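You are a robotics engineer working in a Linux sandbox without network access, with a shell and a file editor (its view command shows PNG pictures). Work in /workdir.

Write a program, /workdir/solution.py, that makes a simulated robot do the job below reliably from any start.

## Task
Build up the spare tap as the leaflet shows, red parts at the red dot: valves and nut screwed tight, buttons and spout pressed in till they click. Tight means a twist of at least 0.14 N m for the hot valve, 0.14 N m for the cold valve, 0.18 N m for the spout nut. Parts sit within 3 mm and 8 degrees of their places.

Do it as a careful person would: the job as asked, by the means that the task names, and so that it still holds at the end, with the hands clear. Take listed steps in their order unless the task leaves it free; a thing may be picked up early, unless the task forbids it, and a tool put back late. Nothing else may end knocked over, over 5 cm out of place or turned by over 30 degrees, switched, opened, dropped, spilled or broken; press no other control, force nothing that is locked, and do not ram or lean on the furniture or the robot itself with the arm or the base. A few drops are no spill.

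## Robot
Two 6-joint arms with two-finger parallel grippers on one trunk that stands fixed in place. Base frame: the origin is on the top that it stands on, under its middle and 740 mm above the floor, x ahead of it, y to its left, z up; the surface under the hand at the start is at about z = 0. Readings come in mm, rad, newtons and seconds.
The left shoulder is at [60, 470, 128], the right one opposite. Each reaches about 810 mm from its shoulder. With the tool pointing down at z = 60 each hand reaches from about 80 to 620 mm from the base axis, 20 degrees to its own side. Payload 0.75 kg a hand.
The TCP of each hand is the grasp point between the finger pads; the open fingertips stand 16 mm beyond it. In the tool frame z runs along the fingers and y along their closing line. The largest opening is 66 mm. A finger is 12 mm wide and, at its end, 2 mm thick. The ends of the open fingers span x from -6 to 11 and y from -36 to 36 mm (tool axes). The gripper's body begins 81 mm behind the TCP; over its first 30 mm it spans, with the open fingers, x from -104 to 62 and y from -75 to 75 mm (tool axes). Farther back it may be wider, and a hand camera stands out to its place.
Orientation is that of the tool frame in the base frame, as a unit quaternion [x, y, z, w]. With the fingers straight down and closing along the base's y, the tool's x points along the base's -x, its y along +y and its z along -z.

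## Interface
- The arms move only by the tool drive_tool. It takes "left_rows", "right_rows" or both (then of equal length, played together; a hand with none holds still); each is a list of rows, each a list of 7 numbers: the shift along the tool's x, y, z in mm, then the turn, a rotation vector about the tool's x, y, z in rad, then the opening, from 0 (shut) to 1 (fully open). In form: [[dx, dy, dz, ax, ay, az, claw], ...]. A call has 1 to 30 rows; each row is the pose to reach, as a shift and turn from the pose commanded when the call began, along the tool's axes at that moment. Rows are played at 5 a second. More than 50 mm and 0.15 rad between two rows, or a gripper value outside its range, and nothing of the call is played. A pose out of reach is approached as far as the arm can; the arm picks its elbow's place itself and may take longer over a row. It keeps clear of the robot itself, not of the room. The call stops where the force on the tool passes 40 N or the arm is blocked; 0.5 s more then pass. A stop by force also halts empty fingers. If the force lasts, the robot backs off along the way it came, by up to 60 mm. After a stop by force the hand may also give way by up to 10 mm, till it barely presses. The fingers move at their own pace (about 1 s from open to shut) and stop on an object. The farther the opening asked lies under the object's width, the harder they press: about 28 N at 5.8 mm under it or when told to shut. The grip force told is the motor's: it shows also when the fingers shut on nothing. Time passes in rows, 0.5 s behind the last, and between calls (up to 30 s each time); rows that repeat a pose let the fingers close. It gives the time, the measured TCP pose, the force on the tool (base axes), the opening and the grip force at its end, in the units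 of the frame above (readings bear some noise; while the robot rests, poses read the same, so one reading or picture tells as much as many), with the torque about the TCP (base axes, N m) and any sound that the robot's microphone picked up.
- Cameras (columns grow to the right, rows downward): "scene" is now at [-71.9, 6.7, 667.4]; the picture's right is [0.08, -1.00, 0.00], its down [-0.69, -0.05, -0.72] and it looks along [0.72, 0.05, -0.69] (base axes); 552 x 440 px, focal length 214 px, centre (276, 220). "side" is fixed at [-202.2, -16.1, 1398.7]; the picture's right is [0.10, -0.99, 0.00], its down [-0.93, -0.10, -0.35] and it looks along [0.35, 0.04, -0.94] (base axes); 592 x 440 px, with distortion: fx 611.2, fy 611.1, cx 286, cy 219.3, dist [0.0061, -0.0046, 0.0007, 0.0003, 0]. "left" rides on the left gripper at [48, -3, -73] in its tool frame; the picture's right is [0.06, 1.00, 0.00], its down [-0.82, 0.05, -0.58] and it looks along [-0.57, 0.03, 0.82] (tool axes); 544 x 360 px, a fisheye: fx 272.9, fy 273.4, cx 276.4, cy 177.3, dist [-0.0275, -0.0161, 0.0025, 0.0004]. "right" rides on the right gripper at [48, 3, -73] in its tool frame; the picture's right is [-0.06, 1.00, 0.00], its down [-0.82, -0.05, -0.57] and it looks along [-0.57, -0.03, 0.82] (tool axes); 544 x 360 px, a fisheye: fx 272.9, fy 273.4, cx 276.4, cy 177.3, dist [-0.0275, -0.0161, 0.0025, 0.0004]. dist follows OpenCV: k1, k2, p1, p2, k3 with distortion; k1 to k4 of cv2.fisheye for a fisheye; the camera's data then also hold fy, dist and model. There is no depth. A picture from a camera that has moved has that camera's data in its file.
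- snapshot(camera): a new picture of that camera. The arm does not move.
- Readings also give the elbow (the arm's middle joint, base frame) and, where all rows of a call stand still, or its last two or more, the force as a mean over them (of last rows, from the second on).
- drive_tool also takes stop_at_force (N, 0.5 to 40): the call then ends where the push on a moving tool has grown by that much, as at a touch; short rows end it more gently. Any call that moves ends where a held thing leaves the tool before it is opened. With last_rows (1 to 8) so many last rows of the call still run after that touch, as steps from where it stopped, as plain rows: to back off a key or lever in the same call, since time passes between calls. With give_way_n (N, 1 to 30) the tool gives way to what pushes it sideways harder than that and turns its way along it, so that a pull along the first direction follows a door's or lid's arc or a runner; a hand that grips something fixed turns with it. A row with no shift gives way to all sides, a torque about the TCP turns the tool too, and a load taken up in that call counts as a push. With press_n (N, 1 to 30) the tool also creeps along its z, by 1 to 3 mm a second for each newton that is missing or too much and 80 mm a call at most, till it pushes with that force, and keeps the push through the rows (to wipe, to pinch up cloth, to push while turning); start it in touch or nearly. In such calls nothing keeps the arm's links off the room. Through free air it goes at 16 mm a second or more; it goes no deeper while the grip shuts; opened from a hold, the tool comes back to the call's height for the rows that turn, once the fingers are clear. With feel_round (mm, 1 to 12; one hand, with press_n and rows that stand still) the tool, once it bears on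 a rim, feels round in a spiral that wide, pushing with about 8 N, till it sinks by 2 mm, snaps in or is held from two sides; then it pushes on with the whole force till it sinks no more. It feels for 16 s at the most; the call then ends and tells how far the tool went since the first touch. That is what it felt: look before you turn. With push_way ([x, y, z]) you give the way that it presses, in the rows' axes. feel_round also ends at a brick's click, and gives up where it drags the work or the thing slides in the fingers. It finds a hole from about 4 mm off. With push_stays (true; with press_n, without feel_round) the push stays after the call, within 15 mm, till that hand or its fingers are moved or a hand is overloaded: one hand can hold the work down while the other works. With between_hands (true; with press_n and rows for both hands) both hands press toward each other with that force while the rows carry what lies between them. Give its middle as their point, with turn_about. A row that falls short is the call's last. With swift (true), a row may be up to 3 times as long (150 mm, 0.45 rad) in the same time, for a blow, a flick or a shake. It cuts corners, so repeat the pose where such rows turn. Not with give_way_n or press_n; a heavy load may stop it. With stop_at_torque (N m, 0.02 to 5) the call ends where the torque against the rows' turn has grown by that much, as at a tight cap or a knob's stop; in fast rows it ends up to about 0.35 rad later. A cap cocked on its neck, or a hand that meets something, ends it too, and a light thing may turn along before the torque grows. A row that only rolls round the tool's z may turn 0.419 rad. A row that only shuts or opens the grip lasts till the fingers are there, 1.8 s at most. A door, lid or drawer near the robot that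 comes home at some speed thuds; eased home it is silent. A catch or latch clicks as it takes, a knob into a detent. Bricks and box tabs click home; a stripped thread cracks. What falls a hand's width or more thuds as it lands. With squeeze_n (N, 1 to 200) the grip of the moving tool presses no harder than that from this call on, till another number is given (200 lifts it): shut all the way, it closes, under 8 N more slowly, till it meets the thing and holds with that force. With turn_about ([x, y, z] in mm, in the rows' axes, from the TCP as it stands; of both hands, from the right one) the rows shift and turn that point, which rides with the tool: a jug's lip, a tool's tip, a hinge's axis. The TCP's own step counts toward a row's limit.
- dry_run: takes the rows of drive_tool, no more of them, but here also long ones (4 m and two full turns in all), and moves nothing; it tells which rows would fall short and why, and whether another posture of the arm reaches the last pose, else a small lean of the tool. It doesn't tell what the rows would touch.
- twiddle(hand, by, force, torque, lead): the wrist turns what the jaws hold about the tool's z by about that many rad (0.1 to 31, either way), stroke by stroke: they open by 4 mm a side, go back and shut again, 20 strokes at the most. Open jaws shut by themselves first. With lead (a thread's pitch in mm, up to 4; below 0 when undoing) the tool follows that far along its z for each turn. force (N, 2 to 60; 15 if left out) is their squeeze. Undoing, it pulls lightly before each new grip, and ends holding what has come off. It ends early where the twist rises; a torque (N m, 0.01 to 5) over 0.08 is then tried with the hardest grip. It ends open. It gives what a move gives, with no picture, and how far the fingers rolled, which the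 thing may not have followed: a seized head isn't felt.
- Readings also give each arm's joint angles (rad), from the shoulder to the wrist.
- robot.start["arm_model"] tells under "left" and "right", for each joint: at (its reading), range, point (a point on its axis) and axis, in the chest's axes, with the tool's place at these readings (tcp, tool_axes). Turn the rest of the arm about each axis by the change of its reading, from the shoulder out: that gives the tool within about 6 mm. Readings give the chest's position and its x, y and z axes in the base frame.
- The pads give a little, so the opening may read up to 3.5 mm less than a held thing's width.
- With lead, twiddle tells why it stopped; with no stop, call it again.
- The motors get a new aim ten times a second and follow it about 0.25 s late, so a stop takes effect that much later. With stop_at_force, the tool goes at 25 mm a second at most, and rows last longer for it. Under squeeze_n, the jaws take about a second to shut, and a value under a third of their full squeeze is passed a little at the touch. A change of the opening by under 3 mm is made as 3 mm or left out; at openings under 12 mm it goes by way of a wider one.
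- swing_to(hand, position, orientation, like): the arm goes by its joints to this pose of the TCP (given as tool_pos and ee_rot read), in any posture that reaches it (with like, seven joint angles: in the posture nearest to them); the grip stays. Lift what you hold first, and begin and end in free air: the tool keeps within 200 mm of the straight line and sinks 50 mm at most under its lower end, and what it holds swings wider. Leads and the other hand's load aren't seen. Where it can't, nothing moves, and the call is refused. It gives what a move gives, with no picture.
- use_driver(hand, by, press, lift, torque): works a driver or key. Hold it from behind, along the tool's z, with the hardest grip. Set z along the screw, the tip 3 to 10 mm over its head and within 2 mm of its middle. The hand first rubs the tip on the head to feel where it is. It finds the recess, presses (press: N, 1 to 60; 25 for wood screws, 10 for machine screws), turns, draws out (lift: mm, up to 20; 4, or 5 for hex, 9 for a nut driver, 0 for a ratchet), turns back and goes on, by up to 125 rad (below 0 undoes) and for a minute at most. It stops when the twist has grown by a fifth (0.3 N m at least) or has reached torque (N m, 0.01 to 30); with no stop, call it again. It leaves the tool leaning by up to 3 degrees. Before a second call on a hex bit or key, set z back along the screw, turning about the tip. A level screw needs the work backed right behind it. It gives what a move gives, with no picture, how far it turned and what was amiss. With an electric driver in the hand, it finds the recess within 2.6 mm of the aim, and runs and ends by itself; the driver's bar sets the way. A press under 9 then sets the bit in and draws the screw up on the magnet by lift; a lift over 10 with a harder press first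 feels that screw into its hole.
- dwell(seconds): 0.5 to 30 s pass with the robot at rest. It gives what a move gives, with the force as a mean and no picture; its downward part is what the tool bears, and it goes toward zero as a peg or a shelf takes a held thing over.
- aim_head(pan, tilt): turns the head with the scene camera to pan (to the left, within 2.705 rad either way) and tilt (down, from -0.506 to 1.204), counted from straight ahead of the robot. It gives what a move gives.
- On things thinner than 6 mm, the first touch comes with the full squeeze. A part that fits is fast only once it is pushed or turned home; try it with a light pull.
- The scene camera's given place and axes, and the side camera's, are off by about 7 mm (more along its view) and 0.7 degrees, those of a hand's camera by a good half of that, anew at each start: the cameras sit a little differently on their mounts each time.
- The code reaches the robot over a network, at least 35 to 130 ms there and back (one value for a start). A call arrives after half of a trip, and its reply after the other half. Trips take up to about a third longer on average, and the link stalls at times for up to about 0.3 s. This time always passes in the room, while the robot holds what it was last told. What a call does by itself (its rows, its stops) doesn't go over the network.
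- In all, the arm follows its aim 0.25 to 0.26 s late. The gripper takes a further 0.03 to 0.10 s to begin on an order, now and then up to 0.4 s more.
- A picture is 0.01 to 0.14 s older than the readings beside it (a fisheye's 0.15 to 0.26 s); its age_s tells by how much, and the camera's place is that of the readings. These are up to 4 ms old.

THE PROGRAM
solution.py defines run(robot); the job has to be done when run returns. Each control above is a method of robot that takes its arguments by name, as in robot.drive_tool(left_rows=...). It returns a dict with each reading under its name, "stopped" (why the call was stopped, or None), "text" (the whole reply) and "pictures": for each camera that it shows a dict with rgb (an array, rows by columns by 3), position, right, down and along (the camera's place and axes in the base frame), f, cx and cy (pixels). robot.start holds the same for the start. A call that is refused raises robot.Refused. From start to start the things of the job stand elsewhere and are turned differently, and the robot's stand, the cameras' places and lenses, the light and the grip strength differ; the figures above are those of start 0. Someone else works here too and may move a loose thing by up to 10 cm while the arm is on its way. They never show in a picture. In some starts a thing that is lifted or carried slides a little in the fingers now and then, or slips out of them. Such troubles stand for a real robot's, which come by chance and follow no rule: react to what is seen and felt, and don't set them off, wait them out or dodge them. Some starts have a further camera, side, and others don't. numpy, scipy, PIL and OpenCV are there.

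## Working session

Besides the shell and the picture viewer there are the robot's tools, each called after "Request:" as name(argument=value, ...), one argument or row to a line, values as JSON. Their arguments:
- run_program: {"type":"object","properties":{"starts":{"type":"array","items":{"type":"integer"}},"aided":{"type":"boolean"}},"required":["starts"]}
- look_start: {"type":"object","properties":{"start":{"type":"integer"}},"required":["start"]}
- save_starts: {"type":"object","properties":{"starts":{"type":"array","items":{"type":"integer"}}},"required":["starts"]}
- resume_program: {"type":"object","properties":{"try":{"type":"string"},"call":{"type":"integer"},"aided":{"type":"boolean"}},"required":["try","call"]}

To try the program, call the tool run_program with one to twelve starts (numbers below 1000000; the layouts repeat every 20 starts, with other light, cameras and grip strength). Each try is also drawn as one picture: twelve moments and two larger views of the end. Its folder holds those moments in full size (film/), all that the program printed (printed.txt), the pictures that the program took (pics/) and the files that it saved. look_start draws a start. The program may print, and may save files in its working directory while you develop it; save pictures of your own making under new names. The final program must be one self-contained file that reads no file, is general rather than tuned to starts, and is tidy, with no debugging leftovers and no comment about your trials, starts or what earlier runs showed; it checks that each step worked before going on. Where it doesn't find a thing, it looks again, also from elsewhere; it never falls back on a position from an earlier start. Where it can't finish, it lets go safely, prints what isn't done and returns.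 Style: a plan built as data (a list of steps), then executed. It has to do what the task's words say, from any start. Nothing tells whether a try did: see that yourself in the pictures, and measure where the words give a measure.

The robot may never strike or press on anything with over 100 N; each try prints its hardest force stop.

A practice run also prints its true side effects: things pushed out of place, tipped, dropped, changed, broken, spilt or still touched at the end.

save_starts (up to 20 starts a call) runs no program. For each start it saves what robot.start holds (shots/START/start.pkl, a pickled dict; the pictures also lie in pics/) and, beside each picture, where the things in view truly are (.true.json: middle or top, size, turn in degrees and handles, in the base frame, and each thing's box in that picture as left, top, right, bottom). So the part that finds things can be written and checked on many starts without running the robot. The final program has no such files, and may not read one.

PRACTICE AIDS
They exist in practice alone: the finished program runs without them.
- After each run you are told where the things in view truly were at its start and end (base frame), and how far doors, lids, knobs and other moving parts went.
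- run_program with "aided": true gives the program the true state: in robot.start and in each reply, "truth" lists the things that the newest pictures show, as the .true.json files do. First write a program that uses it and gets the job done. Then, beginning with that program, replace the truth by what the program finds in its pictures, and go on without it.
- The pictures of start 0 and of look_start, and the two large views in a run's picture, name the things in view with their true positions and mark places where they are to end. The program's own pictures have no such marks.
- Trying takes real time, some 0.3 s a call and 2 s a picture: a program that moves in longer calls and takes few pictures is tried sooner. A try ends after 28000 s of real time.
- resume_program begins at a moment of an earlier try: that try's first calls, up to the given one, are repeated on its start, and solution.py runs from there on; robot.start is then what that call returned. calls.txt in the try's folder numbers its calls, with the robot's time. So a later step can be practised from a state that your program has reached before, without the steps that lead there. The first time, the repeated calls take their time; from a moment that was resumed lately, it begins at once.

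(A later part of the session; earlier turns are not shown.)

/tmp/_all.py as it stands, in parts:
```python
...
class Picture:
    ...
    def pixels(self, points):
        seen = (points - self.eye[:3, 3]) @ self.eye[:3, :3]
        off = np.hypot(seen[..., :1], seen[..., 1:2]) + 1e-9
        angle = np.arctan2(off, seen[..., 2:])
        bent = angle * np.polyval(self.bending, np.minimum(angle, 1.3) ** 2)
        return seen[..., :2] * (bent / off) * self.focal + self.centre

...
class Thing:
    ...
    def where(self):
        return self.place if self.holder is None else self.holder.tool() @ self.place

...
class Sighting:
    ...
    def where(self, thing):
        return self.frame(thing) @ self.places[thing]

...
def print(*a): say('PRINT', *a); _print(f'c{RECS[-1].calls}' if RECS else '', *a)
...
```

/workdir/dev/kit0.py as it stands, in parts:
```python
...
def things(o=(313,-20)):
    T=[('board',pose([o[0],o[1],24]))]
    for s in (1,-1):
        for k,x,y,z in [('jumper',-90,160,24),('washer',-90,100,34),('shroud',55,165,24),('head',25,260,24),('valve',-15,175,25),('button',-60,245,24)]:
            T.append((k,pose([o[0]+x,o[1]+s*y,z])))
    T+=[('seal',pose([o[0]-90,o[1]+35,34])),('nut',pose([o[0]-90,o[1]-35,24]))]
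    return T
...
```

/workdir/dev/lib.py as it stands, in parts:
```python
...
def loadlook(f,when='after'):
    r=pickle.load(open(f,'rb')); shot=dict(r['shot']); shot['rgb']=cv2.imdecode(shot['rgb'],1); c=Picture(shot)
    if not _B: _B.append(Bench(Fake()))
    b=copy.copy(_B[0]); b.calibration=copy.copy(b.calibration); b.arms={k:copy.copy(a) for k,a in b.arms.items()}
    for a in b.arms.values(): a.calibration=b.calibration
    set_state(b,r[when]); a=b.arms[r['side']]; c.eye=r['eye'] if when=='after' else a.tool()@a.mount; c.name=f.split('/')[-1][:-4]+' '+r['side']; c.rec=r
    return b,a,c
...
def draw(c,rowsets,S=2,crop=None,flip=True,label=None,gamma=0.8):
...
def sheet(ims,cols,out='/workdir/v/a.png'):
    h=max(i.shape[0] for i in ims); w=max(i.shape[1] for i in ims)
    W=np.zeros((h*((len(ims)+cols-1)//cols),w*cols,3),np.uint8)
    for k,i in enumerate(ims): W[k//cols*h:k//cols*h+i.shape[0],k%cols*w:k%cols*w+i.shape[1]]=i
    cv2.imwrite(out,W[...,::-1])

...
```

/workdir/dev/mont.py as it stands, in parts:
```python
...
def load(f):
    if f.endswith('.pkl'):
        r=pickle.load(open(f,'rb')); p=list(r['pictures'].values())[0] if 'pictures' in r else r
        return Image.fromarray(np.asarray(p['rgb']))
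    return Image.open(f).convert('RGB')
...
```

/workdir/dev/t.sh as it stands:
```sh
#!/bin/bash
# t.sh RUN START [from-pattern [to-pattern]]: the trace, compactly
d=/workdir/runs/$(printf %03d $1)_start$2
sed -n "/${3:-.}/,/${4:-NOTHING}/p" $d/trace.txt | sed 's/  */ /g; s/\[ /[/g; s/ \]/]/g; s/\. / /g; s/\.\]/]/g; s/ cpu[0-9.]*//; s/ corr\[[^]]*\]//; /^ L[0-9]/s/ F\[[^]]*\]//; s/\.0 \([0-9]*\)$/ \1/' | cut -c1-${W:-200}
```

```bash
cd /workdir && python3 - <<'E'
import pickle,glob,numpy as np
np.set_printoptions(precision=2,suppress=True,linewidth=200)
log=pickle.load(open(glob.glob('runs/050_start11/log.pkl')[0],'rb'))
z=0
for i in range(443,470):
    n,kw,r=log[i]
    if 'left_rows' in kw:
        R=np.array(kw['left_rows']); z+=R[-1,2]
        print(i+1,R[:,2],'cum',round(z,1),'z',r['left_tool_pos'][2],'sum',round(z+r['left_tool_pos'][2],1),r['left_ft_force'][2],r['t'], {k:v for k,v in kw.items() if k!='left_rows'})
print(log[445][2].keys())
E
```

```text
445 [-2.67 -8.26 -8.26 -3.37  0.82  3.61  5.7   5.7 ] cum 5.7 z 155.0 sum 160.7 0.7 695.5 {}
446 [ 1.29 -4.3  -4.3   0.59  4.78  7.57  9.66  9.66] cum 15.4 z 155.5 sum 170.9 7.5 697.7 {}
448 [ -8.34 -13.94 -13.94  -9.04  -4.85  -2.05   0.04   0.04] cum 15.4 z 155.9 sum 171.3 0.9 700.3 {}
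449 [ -5.83 -11.43 -11.43  -6.53  -2.34   0.45   2.54   2.54] cum 17.9 z 156.2 sum 174.1 1.7 702.5 {}
451 [ -6.21 -11.81 -11.81  -6.91  -2.72   0.07   2.16   2.16] cum 20.1 z 154.6 sum 174.7 7.0 705.0 {}
453 [ -8.35 -13.96 -13.96  -9.05  -4.86  -2.06   0.03   0.03] cum 20.1 z 155.1 sum 175.2 5.7 707.5 {}
454 [ -8.21 -13.81 -13.81  -8.91  -4.71  -1.92   0.17   0.17] cum 20.3 z 160.0 sum 180.3 12.3 709.8 {}
456 [ -9.31 -14.9  -14.9  -10.01  -5.82  -3.03  -0.95  -0.95] cum 19.3 z 155.4 sum 174.7 1.1 712.3 {}
457 [ -5.92 -11.52 -11.52  -6.62  -2.43   0.36   2.45   2.45] cum 21.8 z 160.0 sum 181.8 14.3 714.5 {}
459 [ -9.75 -15.34 -15.34 -10.45  -6.27  -3.48  -1.4   -1.4 ] cum 20.4 z 155.6 sum 176.0 0.3 717.0 {}
461 [ -5.47 -11.07 -11.07  -6.17  -1.98   0.81   2.9    2.9 ] cum 23.3 z 154.9 sum 178.2 5.3 719.5 {}
462 [ -7.94 -13.53 -13.53  -8.64  -4.45  -1.66   0.43   0.43] cum 23.7 z 154.1 sum 177.8 12.2 721.7 {}
464 [ -9.1  -14.7  -14.7   -9.8   -5.6   -2.81  -0.72  -0.72] cum 23.0 z 159.2 sum 182.2 13.5 724.3 {}
466 [0. 0. 0.] cum 23.0 z 159.0 sum 182.0 12.8 725.8 {}
467 [-11.6 -11.6 -11.6] cum 11.4 z 157.5 sum 168.9 -0.2 727.0 {}
468 [-10.16 -18.92 -27.35 -27.35] cum -15.9 z 180.8 sum 164.9 -1.5 728.4 {}
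469 [0.01 7.58 7.59 7.59] cum -8.4 z 169.7 sum 161.3 0.7 729.9 {}
dict_keys(['stopped', 't', 'left_tool_pos', 'left_ee_rot', 'left_ft_force', 'left_ft_torque', 'left_grip_width', 'left_gripper_force', 'left_joint angles', 'left_elbow', 'right_tool_pos', 'right_ee_rot', 'right_ft_force', 'right_ft_torque', 'right_grip_width', 'right_gripper_force', 'right_joint angles', 'right_elbow', "left joints allow a turn about the tool's z of", 'chest position', 'chest axes', 'head pan, tilt', 'truth', 'wall'])
```

```bash
cd /workdir && for s in 3 11; do dev/t.sh 50 $s 'STEP 6' 'STEP 7'; done; dev/t.sh 50 1 'STEP 6' 'PRINT' | head -14; grep -l 'STEP 6' runs/*/trace.txt
```

```text
STEP 6 seal onto the middle port
 travel r c213 to[-89.5 37.6 55.3] yaw75 miss[1.2 1.9 9.5] elbow1.24
 L63 r c214 m0.26 | seal m0.29/82 at[-90.4 35.3 9.9] tilt[-0 -0.1] yaw-0 true[-90 35 10.2] -90 0
 L64 r c216 m0.27 | seal m0.28/99 at[-90.4 35.3 9.9] tilt[-0.1 -0.2] yaw-0 true[-90 35 10.2] -90 0
 trim False c226 miss[0.6 -0.2 0.8]
 jaws 0 -> 23.6 grip 6.9
 L65 r c229 m0.25 | seal m0.26/91 at[-92.1 32.5 27.7] tilt[-0.4 -0.7] yaw-0 hand[4.2 -0.1 15] true[-91 32 28.2] -90 1
 travel r c230 to[12.3 4.2 92.9] yaw60 miss[-1.1 2.5 8.3] elbow1.09
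 L66 r c231 m0.30 | seal m0.13/91 at[11.2 -2.5 70.1] tilt[-0.8 -0.9] yaw-16 hand[4.2 0.1 15.1] true[12 -3 69.2] -106 3
 L67 r c233 m0.30 | seal m0.12/91 at[9.6 -1.8 65.6] tilt[0.3 0.2] yaw-15 hand[4.2 0.1 14.7] true[10 -2 64.2] -105 5
 peck c234 step[0.6 1.8 -1.6] -> [10 1.8 66.3] F[-0.7 0 1]
 peck c235 step[0.1 -1 -1.3] -> [9.8 1.7 65.8] F[0.2 0.1 1]
 peck c236 step[0.2 -1 0] -> [10.1 1.2 66.6] F[0 0.2 1.3]
 L68 r c237 m0.30 | seal m0.19/91 at[9.9 1.2 66.4] tilt[0 0.1] yaw-15 hand[4.2 0.1 14.7] true[10 1 65.2] -105 4
 peck c238 step[0.1 -0.7 -1.4] -> [9.1 0.1 65.6] F[-0.3 -0.4 10.7]
 peck c239 step[0.6 -0.1 0.4] -> [9.3 0.6 65.6] F[0.1 0.1 3.8]
 peck c240 step[0.5 -0.4 0] -> [9.5 0.7 65.6] F[0.5 1.1 9.2]
 L69 r c241 m0.30 | seal m0.24/91 at[9.8 0.4 65.6] tilt[-0.1 0.4] yaw-15 hand[4.3 0.1 14.7] true[10 0 64.2] -105 4
 L70 r c244 m0.25 | seal m0.11/87 at[10.6 0.8 62.5] tilt[-0.1 -0.1] yaw-15 true[10 0 63.2] -105 4
checkpoint 7 after call 244
STEP 7 spout nut screwed tight
STEP 6 seal onto the middle port
 travel r c236 to[-161.1 -368.3 215.3] yaw40 miss[-2.4 1.4 3] elbow2.04
 travel l c237 to[-88.4 32.9 55.3] yaw-60 miss[0.8 2.7 -0.9] elbow1.46
 L62 l c238 m0.26 | seal m0.33/75 at[-89.8 35.1 9.8] tilt[0 -0] yaw-0 true[-90 35 10.2] -90 0
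 L63 l c240 m0.30 | seal m0.29/95 at[-89.8 35.1 9.8] tilt[0 -0] yaw-0 true[-90 35 10.2] -90 0
 trim True c245 miss[-0.7 0.4 -0.5]
 jaws 0 -> 24.4 grip 6.8
 L64 l c248 m0.28 | seal m0.28/92 at[-88.6 34.5 34.4] tilt[-0.3 0.5] yaw-0 hand[2 -0 14.1] true[-89 34 34.2] -90 1
 travel l c249 to[10.7 -2.7 92] yaw-75 miss[-2.6 0.5 -3.1] elbow0.70
 L65 l c250 m0.27 | seal m0.21/92 at[12.6 0.4 81.1] tilt[-1.2 1.3] yaw-15 hand[2 -0.1 14.1] true[13 0 80.2] -105 2
 L66 l c252 m0.28 | seal m0.19/93 at[10.3 -3.6 72.2] tilt[-0 -1] yaw-15 hand[2.1 -0.1 13.8] true[10 -4 71.2] -105 3
 peck c253 step[-0.1 3.2 -8.2] -> [8.6 -3.2 65.8] F[2 -4.3 8.7]
 peck c254 step[1 1.7 0] -> [9 0.1 65.9] F[1.6 -2.3 9.4]
 peck c255 step[0.7 -0.3 0.1] -> [9.7 0.4 65.8] F[0.6 -2.3 7.2]
 L67 l c256 m0.29 | seal m0.10/92 at[9.6 0.7 65.7] tilt[0.2 0.2] yaw-15 hand[2.1 -0.1 13.9] true[10 0 65.2] -105 2
 peck c257 step[0.4 -0.7 0] -> [10.6 -0.7 65.9] F[1.3 -2.3 4.5]
 L68 l c258 m0.29 | seal m0.18/92 at[10.6 -0.7 65.7] tilt[0 -0.1] yaw-15 hand[2.1 -0.1 14.1] true[11 -1 65.2] -105 2
 L69 l c261 m0.26 | seal m0.16/80 at[9.9 -0.2 62.5] tilt[-0 0.1] yaw-15 true[10 -1 62.2] -104 1
checkpoint 7 after call 261
STEP 7 spout nut screwed tight
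STEP 6 seal onto the middle port
 travel r c275 to[-89.6 37.3 55.4] yaw75 miss[0.2 1.3 10.9] elbow1.17
 L70 r c276 m0.30 | seal m0.29/89 at[-90.3 35.1 10] tilt[0 -0.2] yaw-0 true[-90 35 10.2] -90 0
 L71 r c278 m0.27 | seal m0.26/111 at[-90.3 35.1 10.1] tilt[-0 -0.3] yaw-0 true[-90 35 10.2] -90 0
 trim False c288 miss[0.3 0.9 0.8]
 jaws 0 -> 23.7 grip 6.6
 L72 r c291 m0.32 | seal m0.15/99 at[-91.9 30.9 26.7] tilt[0.3 0.6] yaw0 hand[1.8 0 14.8] true[-91 33 26.2] -89 19
 travel r c292 to[11.6 1.3 92.7] yaw45 miss[-0.7 2.3 7.4] elbow1.00
 L73 r c293 m0.32 | seal m0.26/73 at[10.2 -3.4 74.6] tilt[14.1 13.8] yaw-31 hand[2.7 0 10.8] true[12 -1 70.2] -120 19
 L74 r c295 m0.29 | seal m0.11/76 at[11 -1.6 71.2] tilt[-0.4 -0.2] yaw-30 hand[2.7 -0 9.7] true[13 1 67.2] -120 17
 peck c296 step[-0.9 1.5 -7.2] -> [9.3 1.9 71.1] F[0 -1 9.6]
 peck c297 step[0.5 -1.2 0.1] -> [6.6 1.2 70] F[1 0.5 1.4]
 peck c298 step[2.1 -0.7 -2.3] -> [10 1.2 71.2] F[-1.6 -0.7 11.4]
 L75 r c299 m0.29 | seal m0.18/78 at[10.2 1.2 71.7] tilt[-0.8 -1.1] yaw-30 hand[2.6 -0.1 9.2] true[13 3 67.2] -120 17
runs/043_start0/trace.txt
runs/044_start0/trace.txt
runs/050_start1/trace.txt
runs/050_start11/trace.txt
runs/050_start3/trace.txt
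```

```bash
cd /workdir && for f in runs/04[0-9]_*/trace.txt runs/050*/trace.txt; do grep -B2 -E '^checkpoint (3|4|7) ' $f | grep -E 'washer|seal' | sed 's/  */ /g; s/\[ /[/g; s/ corr.*|//' | sed "s/^/${f:5:11}/"; done
```

```text
050_start11 L27 r c71 m0.25 washer m0.28/163 at[9.7 -74.5 58.4] tilt[-0.1 0.4] yaw15 hand[3.4 0.1 15.8] true[10. -75. 58.9] -75.0 2
050_start11 L28 r c74 m0.25 washer m0.30/113 at[9.4 -74.1 56. ] tilt[-0. -0.] yaw15 true[9. -75. 55.9] -75.0 0
050_start11 L34 l c89 m0.30 washer m0.28/140 at[9.4 74.9 59.7] tilt[-0.3 0.1] yaw15 hand[1.9 0.1 14.3] true[9. 75. 59.9] -75.0 2
050_start11 L35 l c92 m0.29 washer m0.28/103 at[10.3 75.5 56. ] tilt[0. 0.] yaw15 true[10. 76. 55.9] -75.0 0
050_start11 L68 l c258 m0.29 seal m0.18/92 at[10.6 -0.7 65.7] tilt[0. -0.1] yaw-15 hand[2.1 -0.1 14.1] true[11. -1. 65.2] -105.0 2
050_start11 L69 l c261 m0.26 seal m0.16/80 at[9.9 -0.2 62.5] tilt[-0. 0.1] yaw-15 true[10. -1. 62.2] -104.0 1sed: -e expression #1, char 16: unknown option to 's'
sed: -e expression #1, char 16: unknown option to 's'
sed: -e expression #1, char 16: unknown option to 's'
sed: -e expression #1, char 16: unknown option to 's'
sed: -e expression #1, char 16: unknown option to 's'
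sed: -e expression #1, char 16: unknown option to 's'
sed: -e expression #1, char 16: unknown option to 's'
sed: -e expression #1, char 16: unknown option to 's'
sed: -e expression #1, char 16: unknown option to 's'
sed: -e expression #1, char 16: unknown option to 's'
sed: -e expression #1, char 16: unknown option to 's'
sed: -e expression #1, char 16: unknown option to 's'
sed: -e expression #1, char 16: unknown option to 's'
sed: -e expression #1, char 16: unknown option to 's'
sed: -e expression #1, char 16: unknown option to 's'
```

```bash
cd /workdir/dev && export OMP_NUM_THREADS=1 OPENBLAS_NUM_THREADS=1 && cat > b1.py <<'E'
from lib import *
ims=[]
for s,i in ((3,69),(3,70),(11,68),(11,69),(11,66),(3,65)):
    b,a,c=loadlook(f'/workdir/runs/050_start{s}/L{i:03d}.pkl')
    u,v=c.pixels(b.things[c.rec['focus']].where()[:3,3]).astype(int)
    ims.append(draw(c,[],S=4,crop=(u-55,v-55,u+55,v+55)))
sheet(ims,3)
E
python3 b1.py
```

```text
(no output)
```

View /workdir/v/a.png

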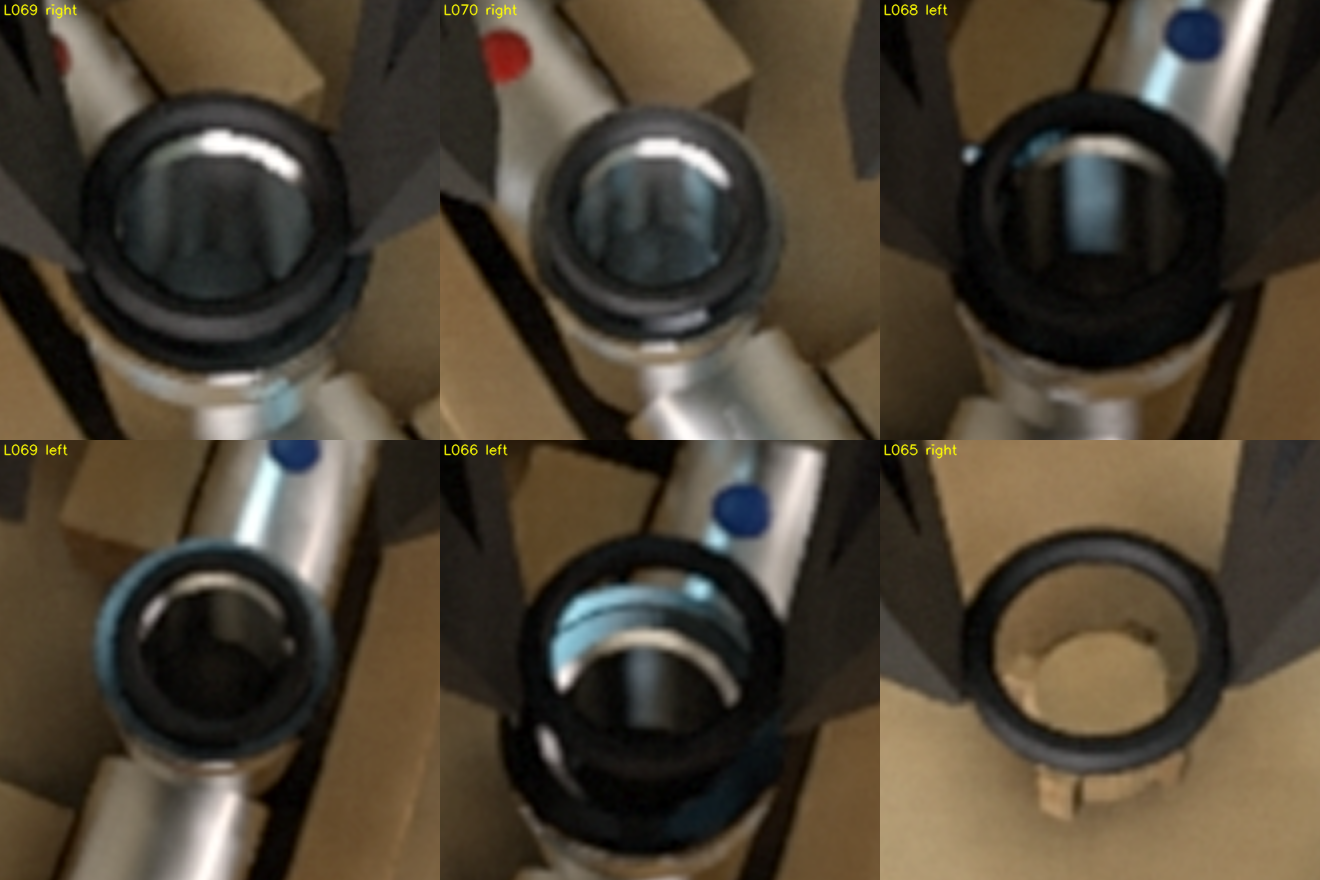

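```bash
cd /workdir && W=130 dev/t.sh 50 11 'STEP 4' 'STEP 5' | grep -v -E 'trim|jaws|peck' | tail -32; W=130 dev/t.sh 50 11 'STEP 7' 'STEP 8' | grep -v -E 'trim|jaws|peck|L[0-9]' ; W=130 dev/t.sh 50 3 'STEP 7' 'STEP 8' | grep -v -E 'trim|jaws|peck|L[0-9]'
```

```text
STEP 4 hot valve screwed tight
 travel l c93 to[-14.1 174.3 99.8] yaw-45 miss[-2.9 0.2 -1.4] elbow1.69
 L36 l c94 m0.30 | valve m0.22/83 at[-15.1 174.8 1] tilt[0 0] yaw1 true[-15 175 1.4] -90 0
 L37 l c96 m0.32 | valve m0.30/140 at[-15 174.9 1.1] tilt[0.1 0] yaw0 true[-15 175 1.4] -90 0
 L38 l c101 m0.30 | valve m0.25/106 at[-15.6 176.1 29] tilt[-0 -0.3] yaw-0 hand[0.7 0 45.7] true[-16 176 28.4] -90 0
 travel l c102 to[10.4 73.8 130.6] yaw-60 miss[1.5 -1.2 0.3] elbow1.17
 L39 l c103 m0.28 | valve m0.22/103 at[7.7 76.1 84.9] tilt[-0.5 0.9] yaw-15 hand[-0.1 -0 45.5] true[8 77 84.4] -105 0
 L40 l c105 m0.29 | valve m0.23/103 at[9.2 76.3 76.5] tilt[0.1 -0.1] yaw-15 hand[-0.1 -0.1 45.6] true[9 76 75.4] -105 2
 L41 l c109 m0.30 | valve m0.21/101 at[9.5 75.3 55.4] tilt[-0.3 -0] yaw-15 hand[-0.2 -0 45.6] true[10 75 54.4] -105 0
 roll 2.600 q-2.748 twist 0.03 w19.4 F[-1.5 2.3 -0.7]
 roll -5.500 q2.752 twist 0.01 w31.3 F[1.1 -2.4 1.3]
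 L42 l c113 m0.26 | valve m0.26/138 at[9.8 74.9 54.5] tilt[0 -0] yaw-163 true[10 75 53.4] 107 0
 roll 5.500 q-2.747 twist 0.01 w19.7 F[-0.5 -1 -1]
 roll -5.500 q2.752 twist -0.00 w31.9 F[0.6 -1.8 0.9]
 L43 l c128 m0.26 | valve m0.23/140 at[9.7 75 52.9] tilt[-0 -0.1] yaw-116 true[10 75 52.4] 153 0
 roll 5.600 q-2.837 twist 0.03 w19.4 F[-0.6 -1.7 1.5]
 roll -5.600 q2.760 twist -0.02 w31.3 F[0.1 -0.1 0.5]
 L44 l c143 m0.27 | valve m0.24/138 at[9.8 75.1 51.1] tilt[-0.1 -0.1] yaw-78 true[10 76 50.4] -167 0
 roll 5.600 q-2.827 twist 0.04 w19.7 F[0.2 -0.4 -0.5]
 roll -5.600 q2.770 twist -0.00 w31.6 F[-0.7 0.3 -0.1]
 L45 l c149 m0.27 | valve m0.25/137 at[9.7 75.2 49.6] tilt[-0.1 -0.1] yaw-38 true[10 75 49.4] -128 0
 roll 5.600 q-2.814 twist 0.12 w19.7 F[-0.6 1.4 0.1]
 roll -1.500 q-1.316 twist -0.02 w35.7 F[-2.6 1.9 -0.7]
 L46 l c158 m0.25 | valve m0.21/142 at[9.9 75.5 47.6] tilt[0.1 -0.1] yaw3 true[10 76 47.4] -87 0
 L47 l c160 m0.26 | valve m0.24/162 at[9.8 75.4 47.7] tilt[0.1 -0] yaw3 true[10 76 47.4] -87 0
 roll 0.097 q-1.386 twist 0.18 w24.1 F[-0.7 2.8 4.1]
 roll 0.063 q-1.448 twist 0.24 w24.1 F[-0.8 1.8 5]
 roll 0.034 q-1.477 twist 0.23 w24.1 F[-1.6 2.3 3.5]
 roll 0.038 q-1.518 twist 0.25 w24.1 F[-3.6 3.8 3.3]
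 L48 l c169 m0.24 | valve m0.13/85 at[10 75.4 48.4] tilt[0 -0.3] yaw2 true[11 75 47.4] -100 0
checkpoint 5 after call 169
STEP 5 cold valve screwed tight
STEP 7 spout nut screwed tight
 travel l c262 to[-89.3 -35.9 51] yaw-60 miss[-1.3 4.3 -1.4] elbow1.08
 travel l c270 to[10.4 -1 100.5] yaw-60 miss[-3.1 3.1 -5.6] elbow0.69
 roll 2.700 q-2.780 twist 0.05 w35.1 F[1.2 -2.7 -1]
 roll -5.600 q2.812 twist -0.01 w47.3 F[-1.9 4.5 -0.2]
 roll 5.600 q-2.792 twist 0.03 w34.8 F[0.3 -0.1 -1.3]
 roll -5.600 q2.803 twist -0.00 w47.0 F[-1.2 1.1 -0.5]
 roll 5.600 q-2.802 twist 0.02 w34.8 F[1.3 -1.3 1.8]
 roll -5.600 q2.798 twist -0.02 w46.7 F[-1.1 2.6 -1.1]
 roll 5.600 q-2.795 twist 0.05 w35.4 F[-2.8 2.6 -0.3]
 roll -5.600 q2.799 twist -0.00 w47.3 F[2.3 -1.8 1.2]
 roll 5.600 q-2.804 twist 0.02 w35.1 F[1.6 -2.6 0.3]
 roll -5.600 q2.788 twist -0.03 w47.3 F[1.2 -0.5 -0.6]
 [342 drive_tool] stopped in row 4 (left hand): the torque grew by the amount asked; the commanded pose is now the measured one
 roll 5.600 q2.250 twist -0.01 w35.4 F[-0.3 -0.3 6.3]
 roll -0.500 q2.753 twist 0.01 w47.3 F[2.5 -2.6 -0.8]
 roll 0.048 q2.745 twist 0.30 w35.1 F[1.3 -3.5 0.5]
 roll 0.011 q2.733 twist 0.26 w35.1 F[1.5 -3.1 -0.3]
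 roll 0.017 q2.698 twist 0.14 w35.1 F[1.2 -2.8 0.7]
 roll 0.033 q2.670 twist 0.17 w35.1 F[2.5 -3.8 0.3]
 roll 0.029 q2.648 twist 0.21 w35.1 F[2.4 -3.3 0.2]
 roll 0.023 q2.622 twist 0.24 w34.8 F[1.8 -2.6 -0.7]
 roll 0.020 q2.602 twist 0.27 w34.8 F[1.7 -3.4 0.6]
 roll 0.015 q2.585 twist 0.17 w34.8 F[1.7 -2.6 0.5]
 roll 0.029 q2.556 twist 0.17 w34.8 F[1.1 -1.3 -0.1]
 roll 0.029 q2.539 twist 0.24 w34.5 F[-0.2 -2.1 0.1]
 roll 0.020 q2.521 twist 0.27 w34.5 F[2 -2.2 0.2]
 roll 0.015 q2.506 twist 0.30 w34.5 F[0.9 -2.4 0.5]
 roll 0.011 q2.505 twist 0.35 w34.5 F[1.2 -3.5 -0.1]
checkpoint 8 after call 364
STEP 8 shroud over the cold valve
STEP 7 spout nut screwed tight
 travel r c245 to[-89.9 -33.3 50.9] yaw75 miss[1.3 0.3 2.8] elbow1.61
PRINT spout nut screwed tight: the nut isn't where it was
checkpoint 7_1 after call 246
 travel r c250 to[-85 -34.4 229] yaw-0 miss[-0.9 -0.5 1.3] elbow1.10
 travel r c252 to[-100.8 -60.4 50.8] yaw75 miss[0.7 0.9 1.6] elbow1.75
 travel r c260 to[10.3 1.2 100.5] yaw75 miss[-2.3 2.4 4.9] elbow1.11
 roll 3.000 q2.771 twist -0.00 w35.2 F[-0.5 -2.6 5.9]
 roll -5.600 q-2.824 twist -0.02 w47.2 F[-0.5 -0.4 0.2]
 roll 5.600 q2.776 twist 0.04 w35.2 F[2 6.1 0.3]
 roll -5.600 q-2.821 twist 0.03 w47.2 F[0.3 -0.7 -0.2]
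 roll 5.600 q2.765 twist 0.02 w35.0 F[-2.4 -1.7 0.8]
 roll -5.600 q-2.826 twist -0.01 w47.0 F[0.4 0.1 0.4]
 [289 drive_tool] stopped in row 24 (right hand): the torque grew by the amount asked; the commanded pose is now the measured one
 roll 5.600 q2.754 twist -0.04 w35.3 F[0.7 1.1 -0.5]
 roll -1.500 q1.246 twist -0.02 w47.3 F[1.4 3 0.3]
 roll 0.054 q1.257 twist 0.35 w34.8 F[5.5 9.3 0.5]
checkpoint 8 after call 307
STEP 8 shroud over the cold valve
```

```bash
cd /workdir && grep -h -o -i -E 'heard[^|]*' runs/*/trace.txt runs/*/printed.txt | sort | uniq -c | sort -rn | head; grep -H -E ' roll .*twist 0\.[4-9]' runs/*/trace.txt | cut -c1-110 | sed 's/  */ /g' | tail -20
```

```text
      8 heard: snap
      2 heard: snap ['heard']
runs/050_start3/trace.txt: roll 0.150 q0.111 twist 0.44 w26.5 F[ 1.9 -0.1 0.3]
```

```bash
cd /workdir && python3 - <<'E'
import pickle,glob
for f in sorted(glob.glob('runs/*/log.pkl')):
    try: log=pickle.load(open(f,'rb'))
    except Exception as e: continue
    m=[]
    for e in log:
        if not isinstance(e,tuple) or len(e)!=3: continue
        n,kw,r=e
        if not isinstance(r,dict): continue
        for s in ('left','right'):
            if (s+'_rows' in kw or kw.get('hand')==s) and s+'_ft_torque' in r and abs(r[s+'_ft_torque'][2])>0.27: m.append((round(r[s+'_grip_width']),r[s+'_ft_torque'][2]))
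        if r.get('heard') and 'snap' not in str(r['heard']): m.append(r['heard'])
    if m: print(f[5:17],m[:24])
E
for s in 1 3; do W=130 dev/t.sh 50 $s 'STEP 4' 'STEP 6' | grep -E 'roll (0|5|-1)|STEP|stopped' | cut -c1-60; done
```

```text
015_start0/l [(19, 0.36), (19, 0.28), (20, 0.28), (19, 0.28), (20, 0.31), (19, 0.31), (19, 0.34), (19, 0.32), (20, 0.29)]
021_start0/l [(35, -0.38), (34, 0.37), (34, 0.37)]
022_start0/l [(35, 0.29), (35, 0.29), (35, 0.41), (34, 0.41), (32, 0.46), (31, 0.48), (30, 0.58), (47, -0.58), (46, -0.47), (46, -0.31), (46, -0.38), (46, -0.35), (46, -0.46)]
024_start0/l [(24, 0.28), (24, 0.34), (24, 0.47), (24, 0.53), (24, 0.63), (24, 0.61), (24, 0.58), (24, 0.59), (24, 0.59), (25, 0.58), (25, 0.58), (25, 0.46), (26, 0.49), (26, 0.45), (26, 0.42), (26, 0.42), (26, 0.4), (26, 0.36), (26, 0.33), (26, 0.29), (26, 0.32), (23, 0.29), (23, 0.34), (23, 0.35)]
029_start0/l [(40, 0.34), (40, 0.35), (40, 0.39), (40, 0.57), (40, 0.69), (24, 0.58)]
030_start0/l [(35, 0.34), (35, 0.28), (35, 0.34), (35, 0.36), (35, 0.35), (35, 0.36), (35, 0.37), (35, 0.4), (35, 0.32), (35, 0.33), (35, 0.31), (35, 0.34), (35, 0.44), (35, 0.31), (35, 0.46), (35, 0.5), (35, 0.41), (35, 0.36), (35, 0.35), (35, 0.29), (35, 0.33), (35, 0.4)]
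042_start0/l [(26, 0.29)]
044_start0/l [(35, 0.37)]
050_start11/ [(27, 0.38), (35, 0.3), (34, 0.28), (34, 0.29), (34, 0.35)]
050_start3/l [(26, 0.28), (26, 0.44), (35, 0.35)]
STEP 4 hot valve screwed tight
 roll 5.600 q-2.749 twist 0.04 w19.5 F[-0.3 0 -0.2]
 roll 5.700 q-2.842 twist 0.05 w19.7 F[0.9 -2 0.3]
 roll 5.600 q-2.838 twist -0.00 w19.3 F[0.7 -1.7 -0.2]
 [138 drive_tool] stopped in row 24 (left hand): the torque 
 roll 5.600 q-2.593 twist -0.21 w19.5 F[-0.8 1.8 0.3]
 roll -1.500 q-1.066 twist -0.01 w36.3 F[-0.8 0.9 -1.2]
 roll 0.151 q-1.229 twist -0.11 w23.7 F[-0.2 1.6 -0.5]
 roll 0.151 q-1.339 twist 0.26 w23.3 F[-1 1 1.7]
STEP 5 cold valve screwed tight
 roll 5.600 q2.780 twist 0.04 w19.3 F[1.5 -0.3 5.7]
 roll 5.600 q2.779 twist -0.02 w19.5 F[1.8 3.1 0.3]
 roll 5.600 q2.760 twist -0.02 w19.7 F[0 -1.2 0.2]
 roll 5.600 q2.747 twist 0.05 w19.3 F[0.6 0 -0.1]
 [232 drive_tool] stopped in row 5 (right hand): the torque 
 roll 0.900 q2.547 twist -0.11 w19.7 F[2 0.3 4.6]
 roll -1.500 q1.043 twist -0.02 w35.7 F[1.6 3.1 -0.6]
 roll 0.152 q1.191 twist -0.04 w25.4 F[-2.4 -4.7 0]
 roll 0.156 q1.336 twist 0.11 w23.3 F[-3 -4 0.1]
 [261 drive_tool] stopped in row 3 (right hand): the torque 
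 roll 5.600 q-2.469 twist -0.19 w19.3 F[-0.3 -0.4 4.2]
 roll 0.146 q-2.690 twist 0.18 w23.3 F[-1 1 0.6]
 roll 0.053 q-2.640 twist 0.25 w23.3 F[1 1.1 -0.3]
STEP 6 seal onto the middle port
STEP 4 hot valve screwed tight
 roll 5.600 q-2.822 twist 0.03 w19.4 F[0.3 0.3 0.4]
 roll 5.600 q-2.815 twist 0.04 w19.6 F[0.6 -2.2 -0.1]
 roll 5.600 q-2.805 twist 0.05 w19.7 F[0.5 -1.2 -0.7]
 [124 drive_tool] stopped in row 24 (left hand): the torque 
 roll 5.600 q-2.747 twist -0.21 w19.4 F[0.9 -0.5 -0.1]
 roll -1.500 q-1.220 twist 0.00 w36.4 F[-0.7 1.5 -0.4]
 roll 0.143 q-1.332 twist 0.27 w26.0 F[-1.9 4.3 0.5]
STEP 5 cold valve screwed tight
 roll 5.600 q2.804 twist 0.04 w19.5 F[-1.2 -0.7 0.2]
 roll 5.600 q2.793 twist 0.08 w19.4 F[-1.1 -2.4 -0.3]
 roll 5.600 q2.777 twist 0.05 w19.7 F[-0.7 -1.5 0.4]
 roll 0.700 q2.765 twist 0.03 w19.4 F[-0.7 -0.4 0.1]
 [194 drive_tool] stopped in row 20 (right hand): the torque
 roll 5.600 q1.541 twist -0.22 w19.5 F[1 1.7 0.5]
 roll -1.500 q0.012 twist -0.02 w36.4 F[-0.3 -0.2 -0.1]
 roll 0.150 q0.111 twist 0.44 w26.5 F[1.9 -0.1 0.3]
STEP 6 seal onto the middle port
```

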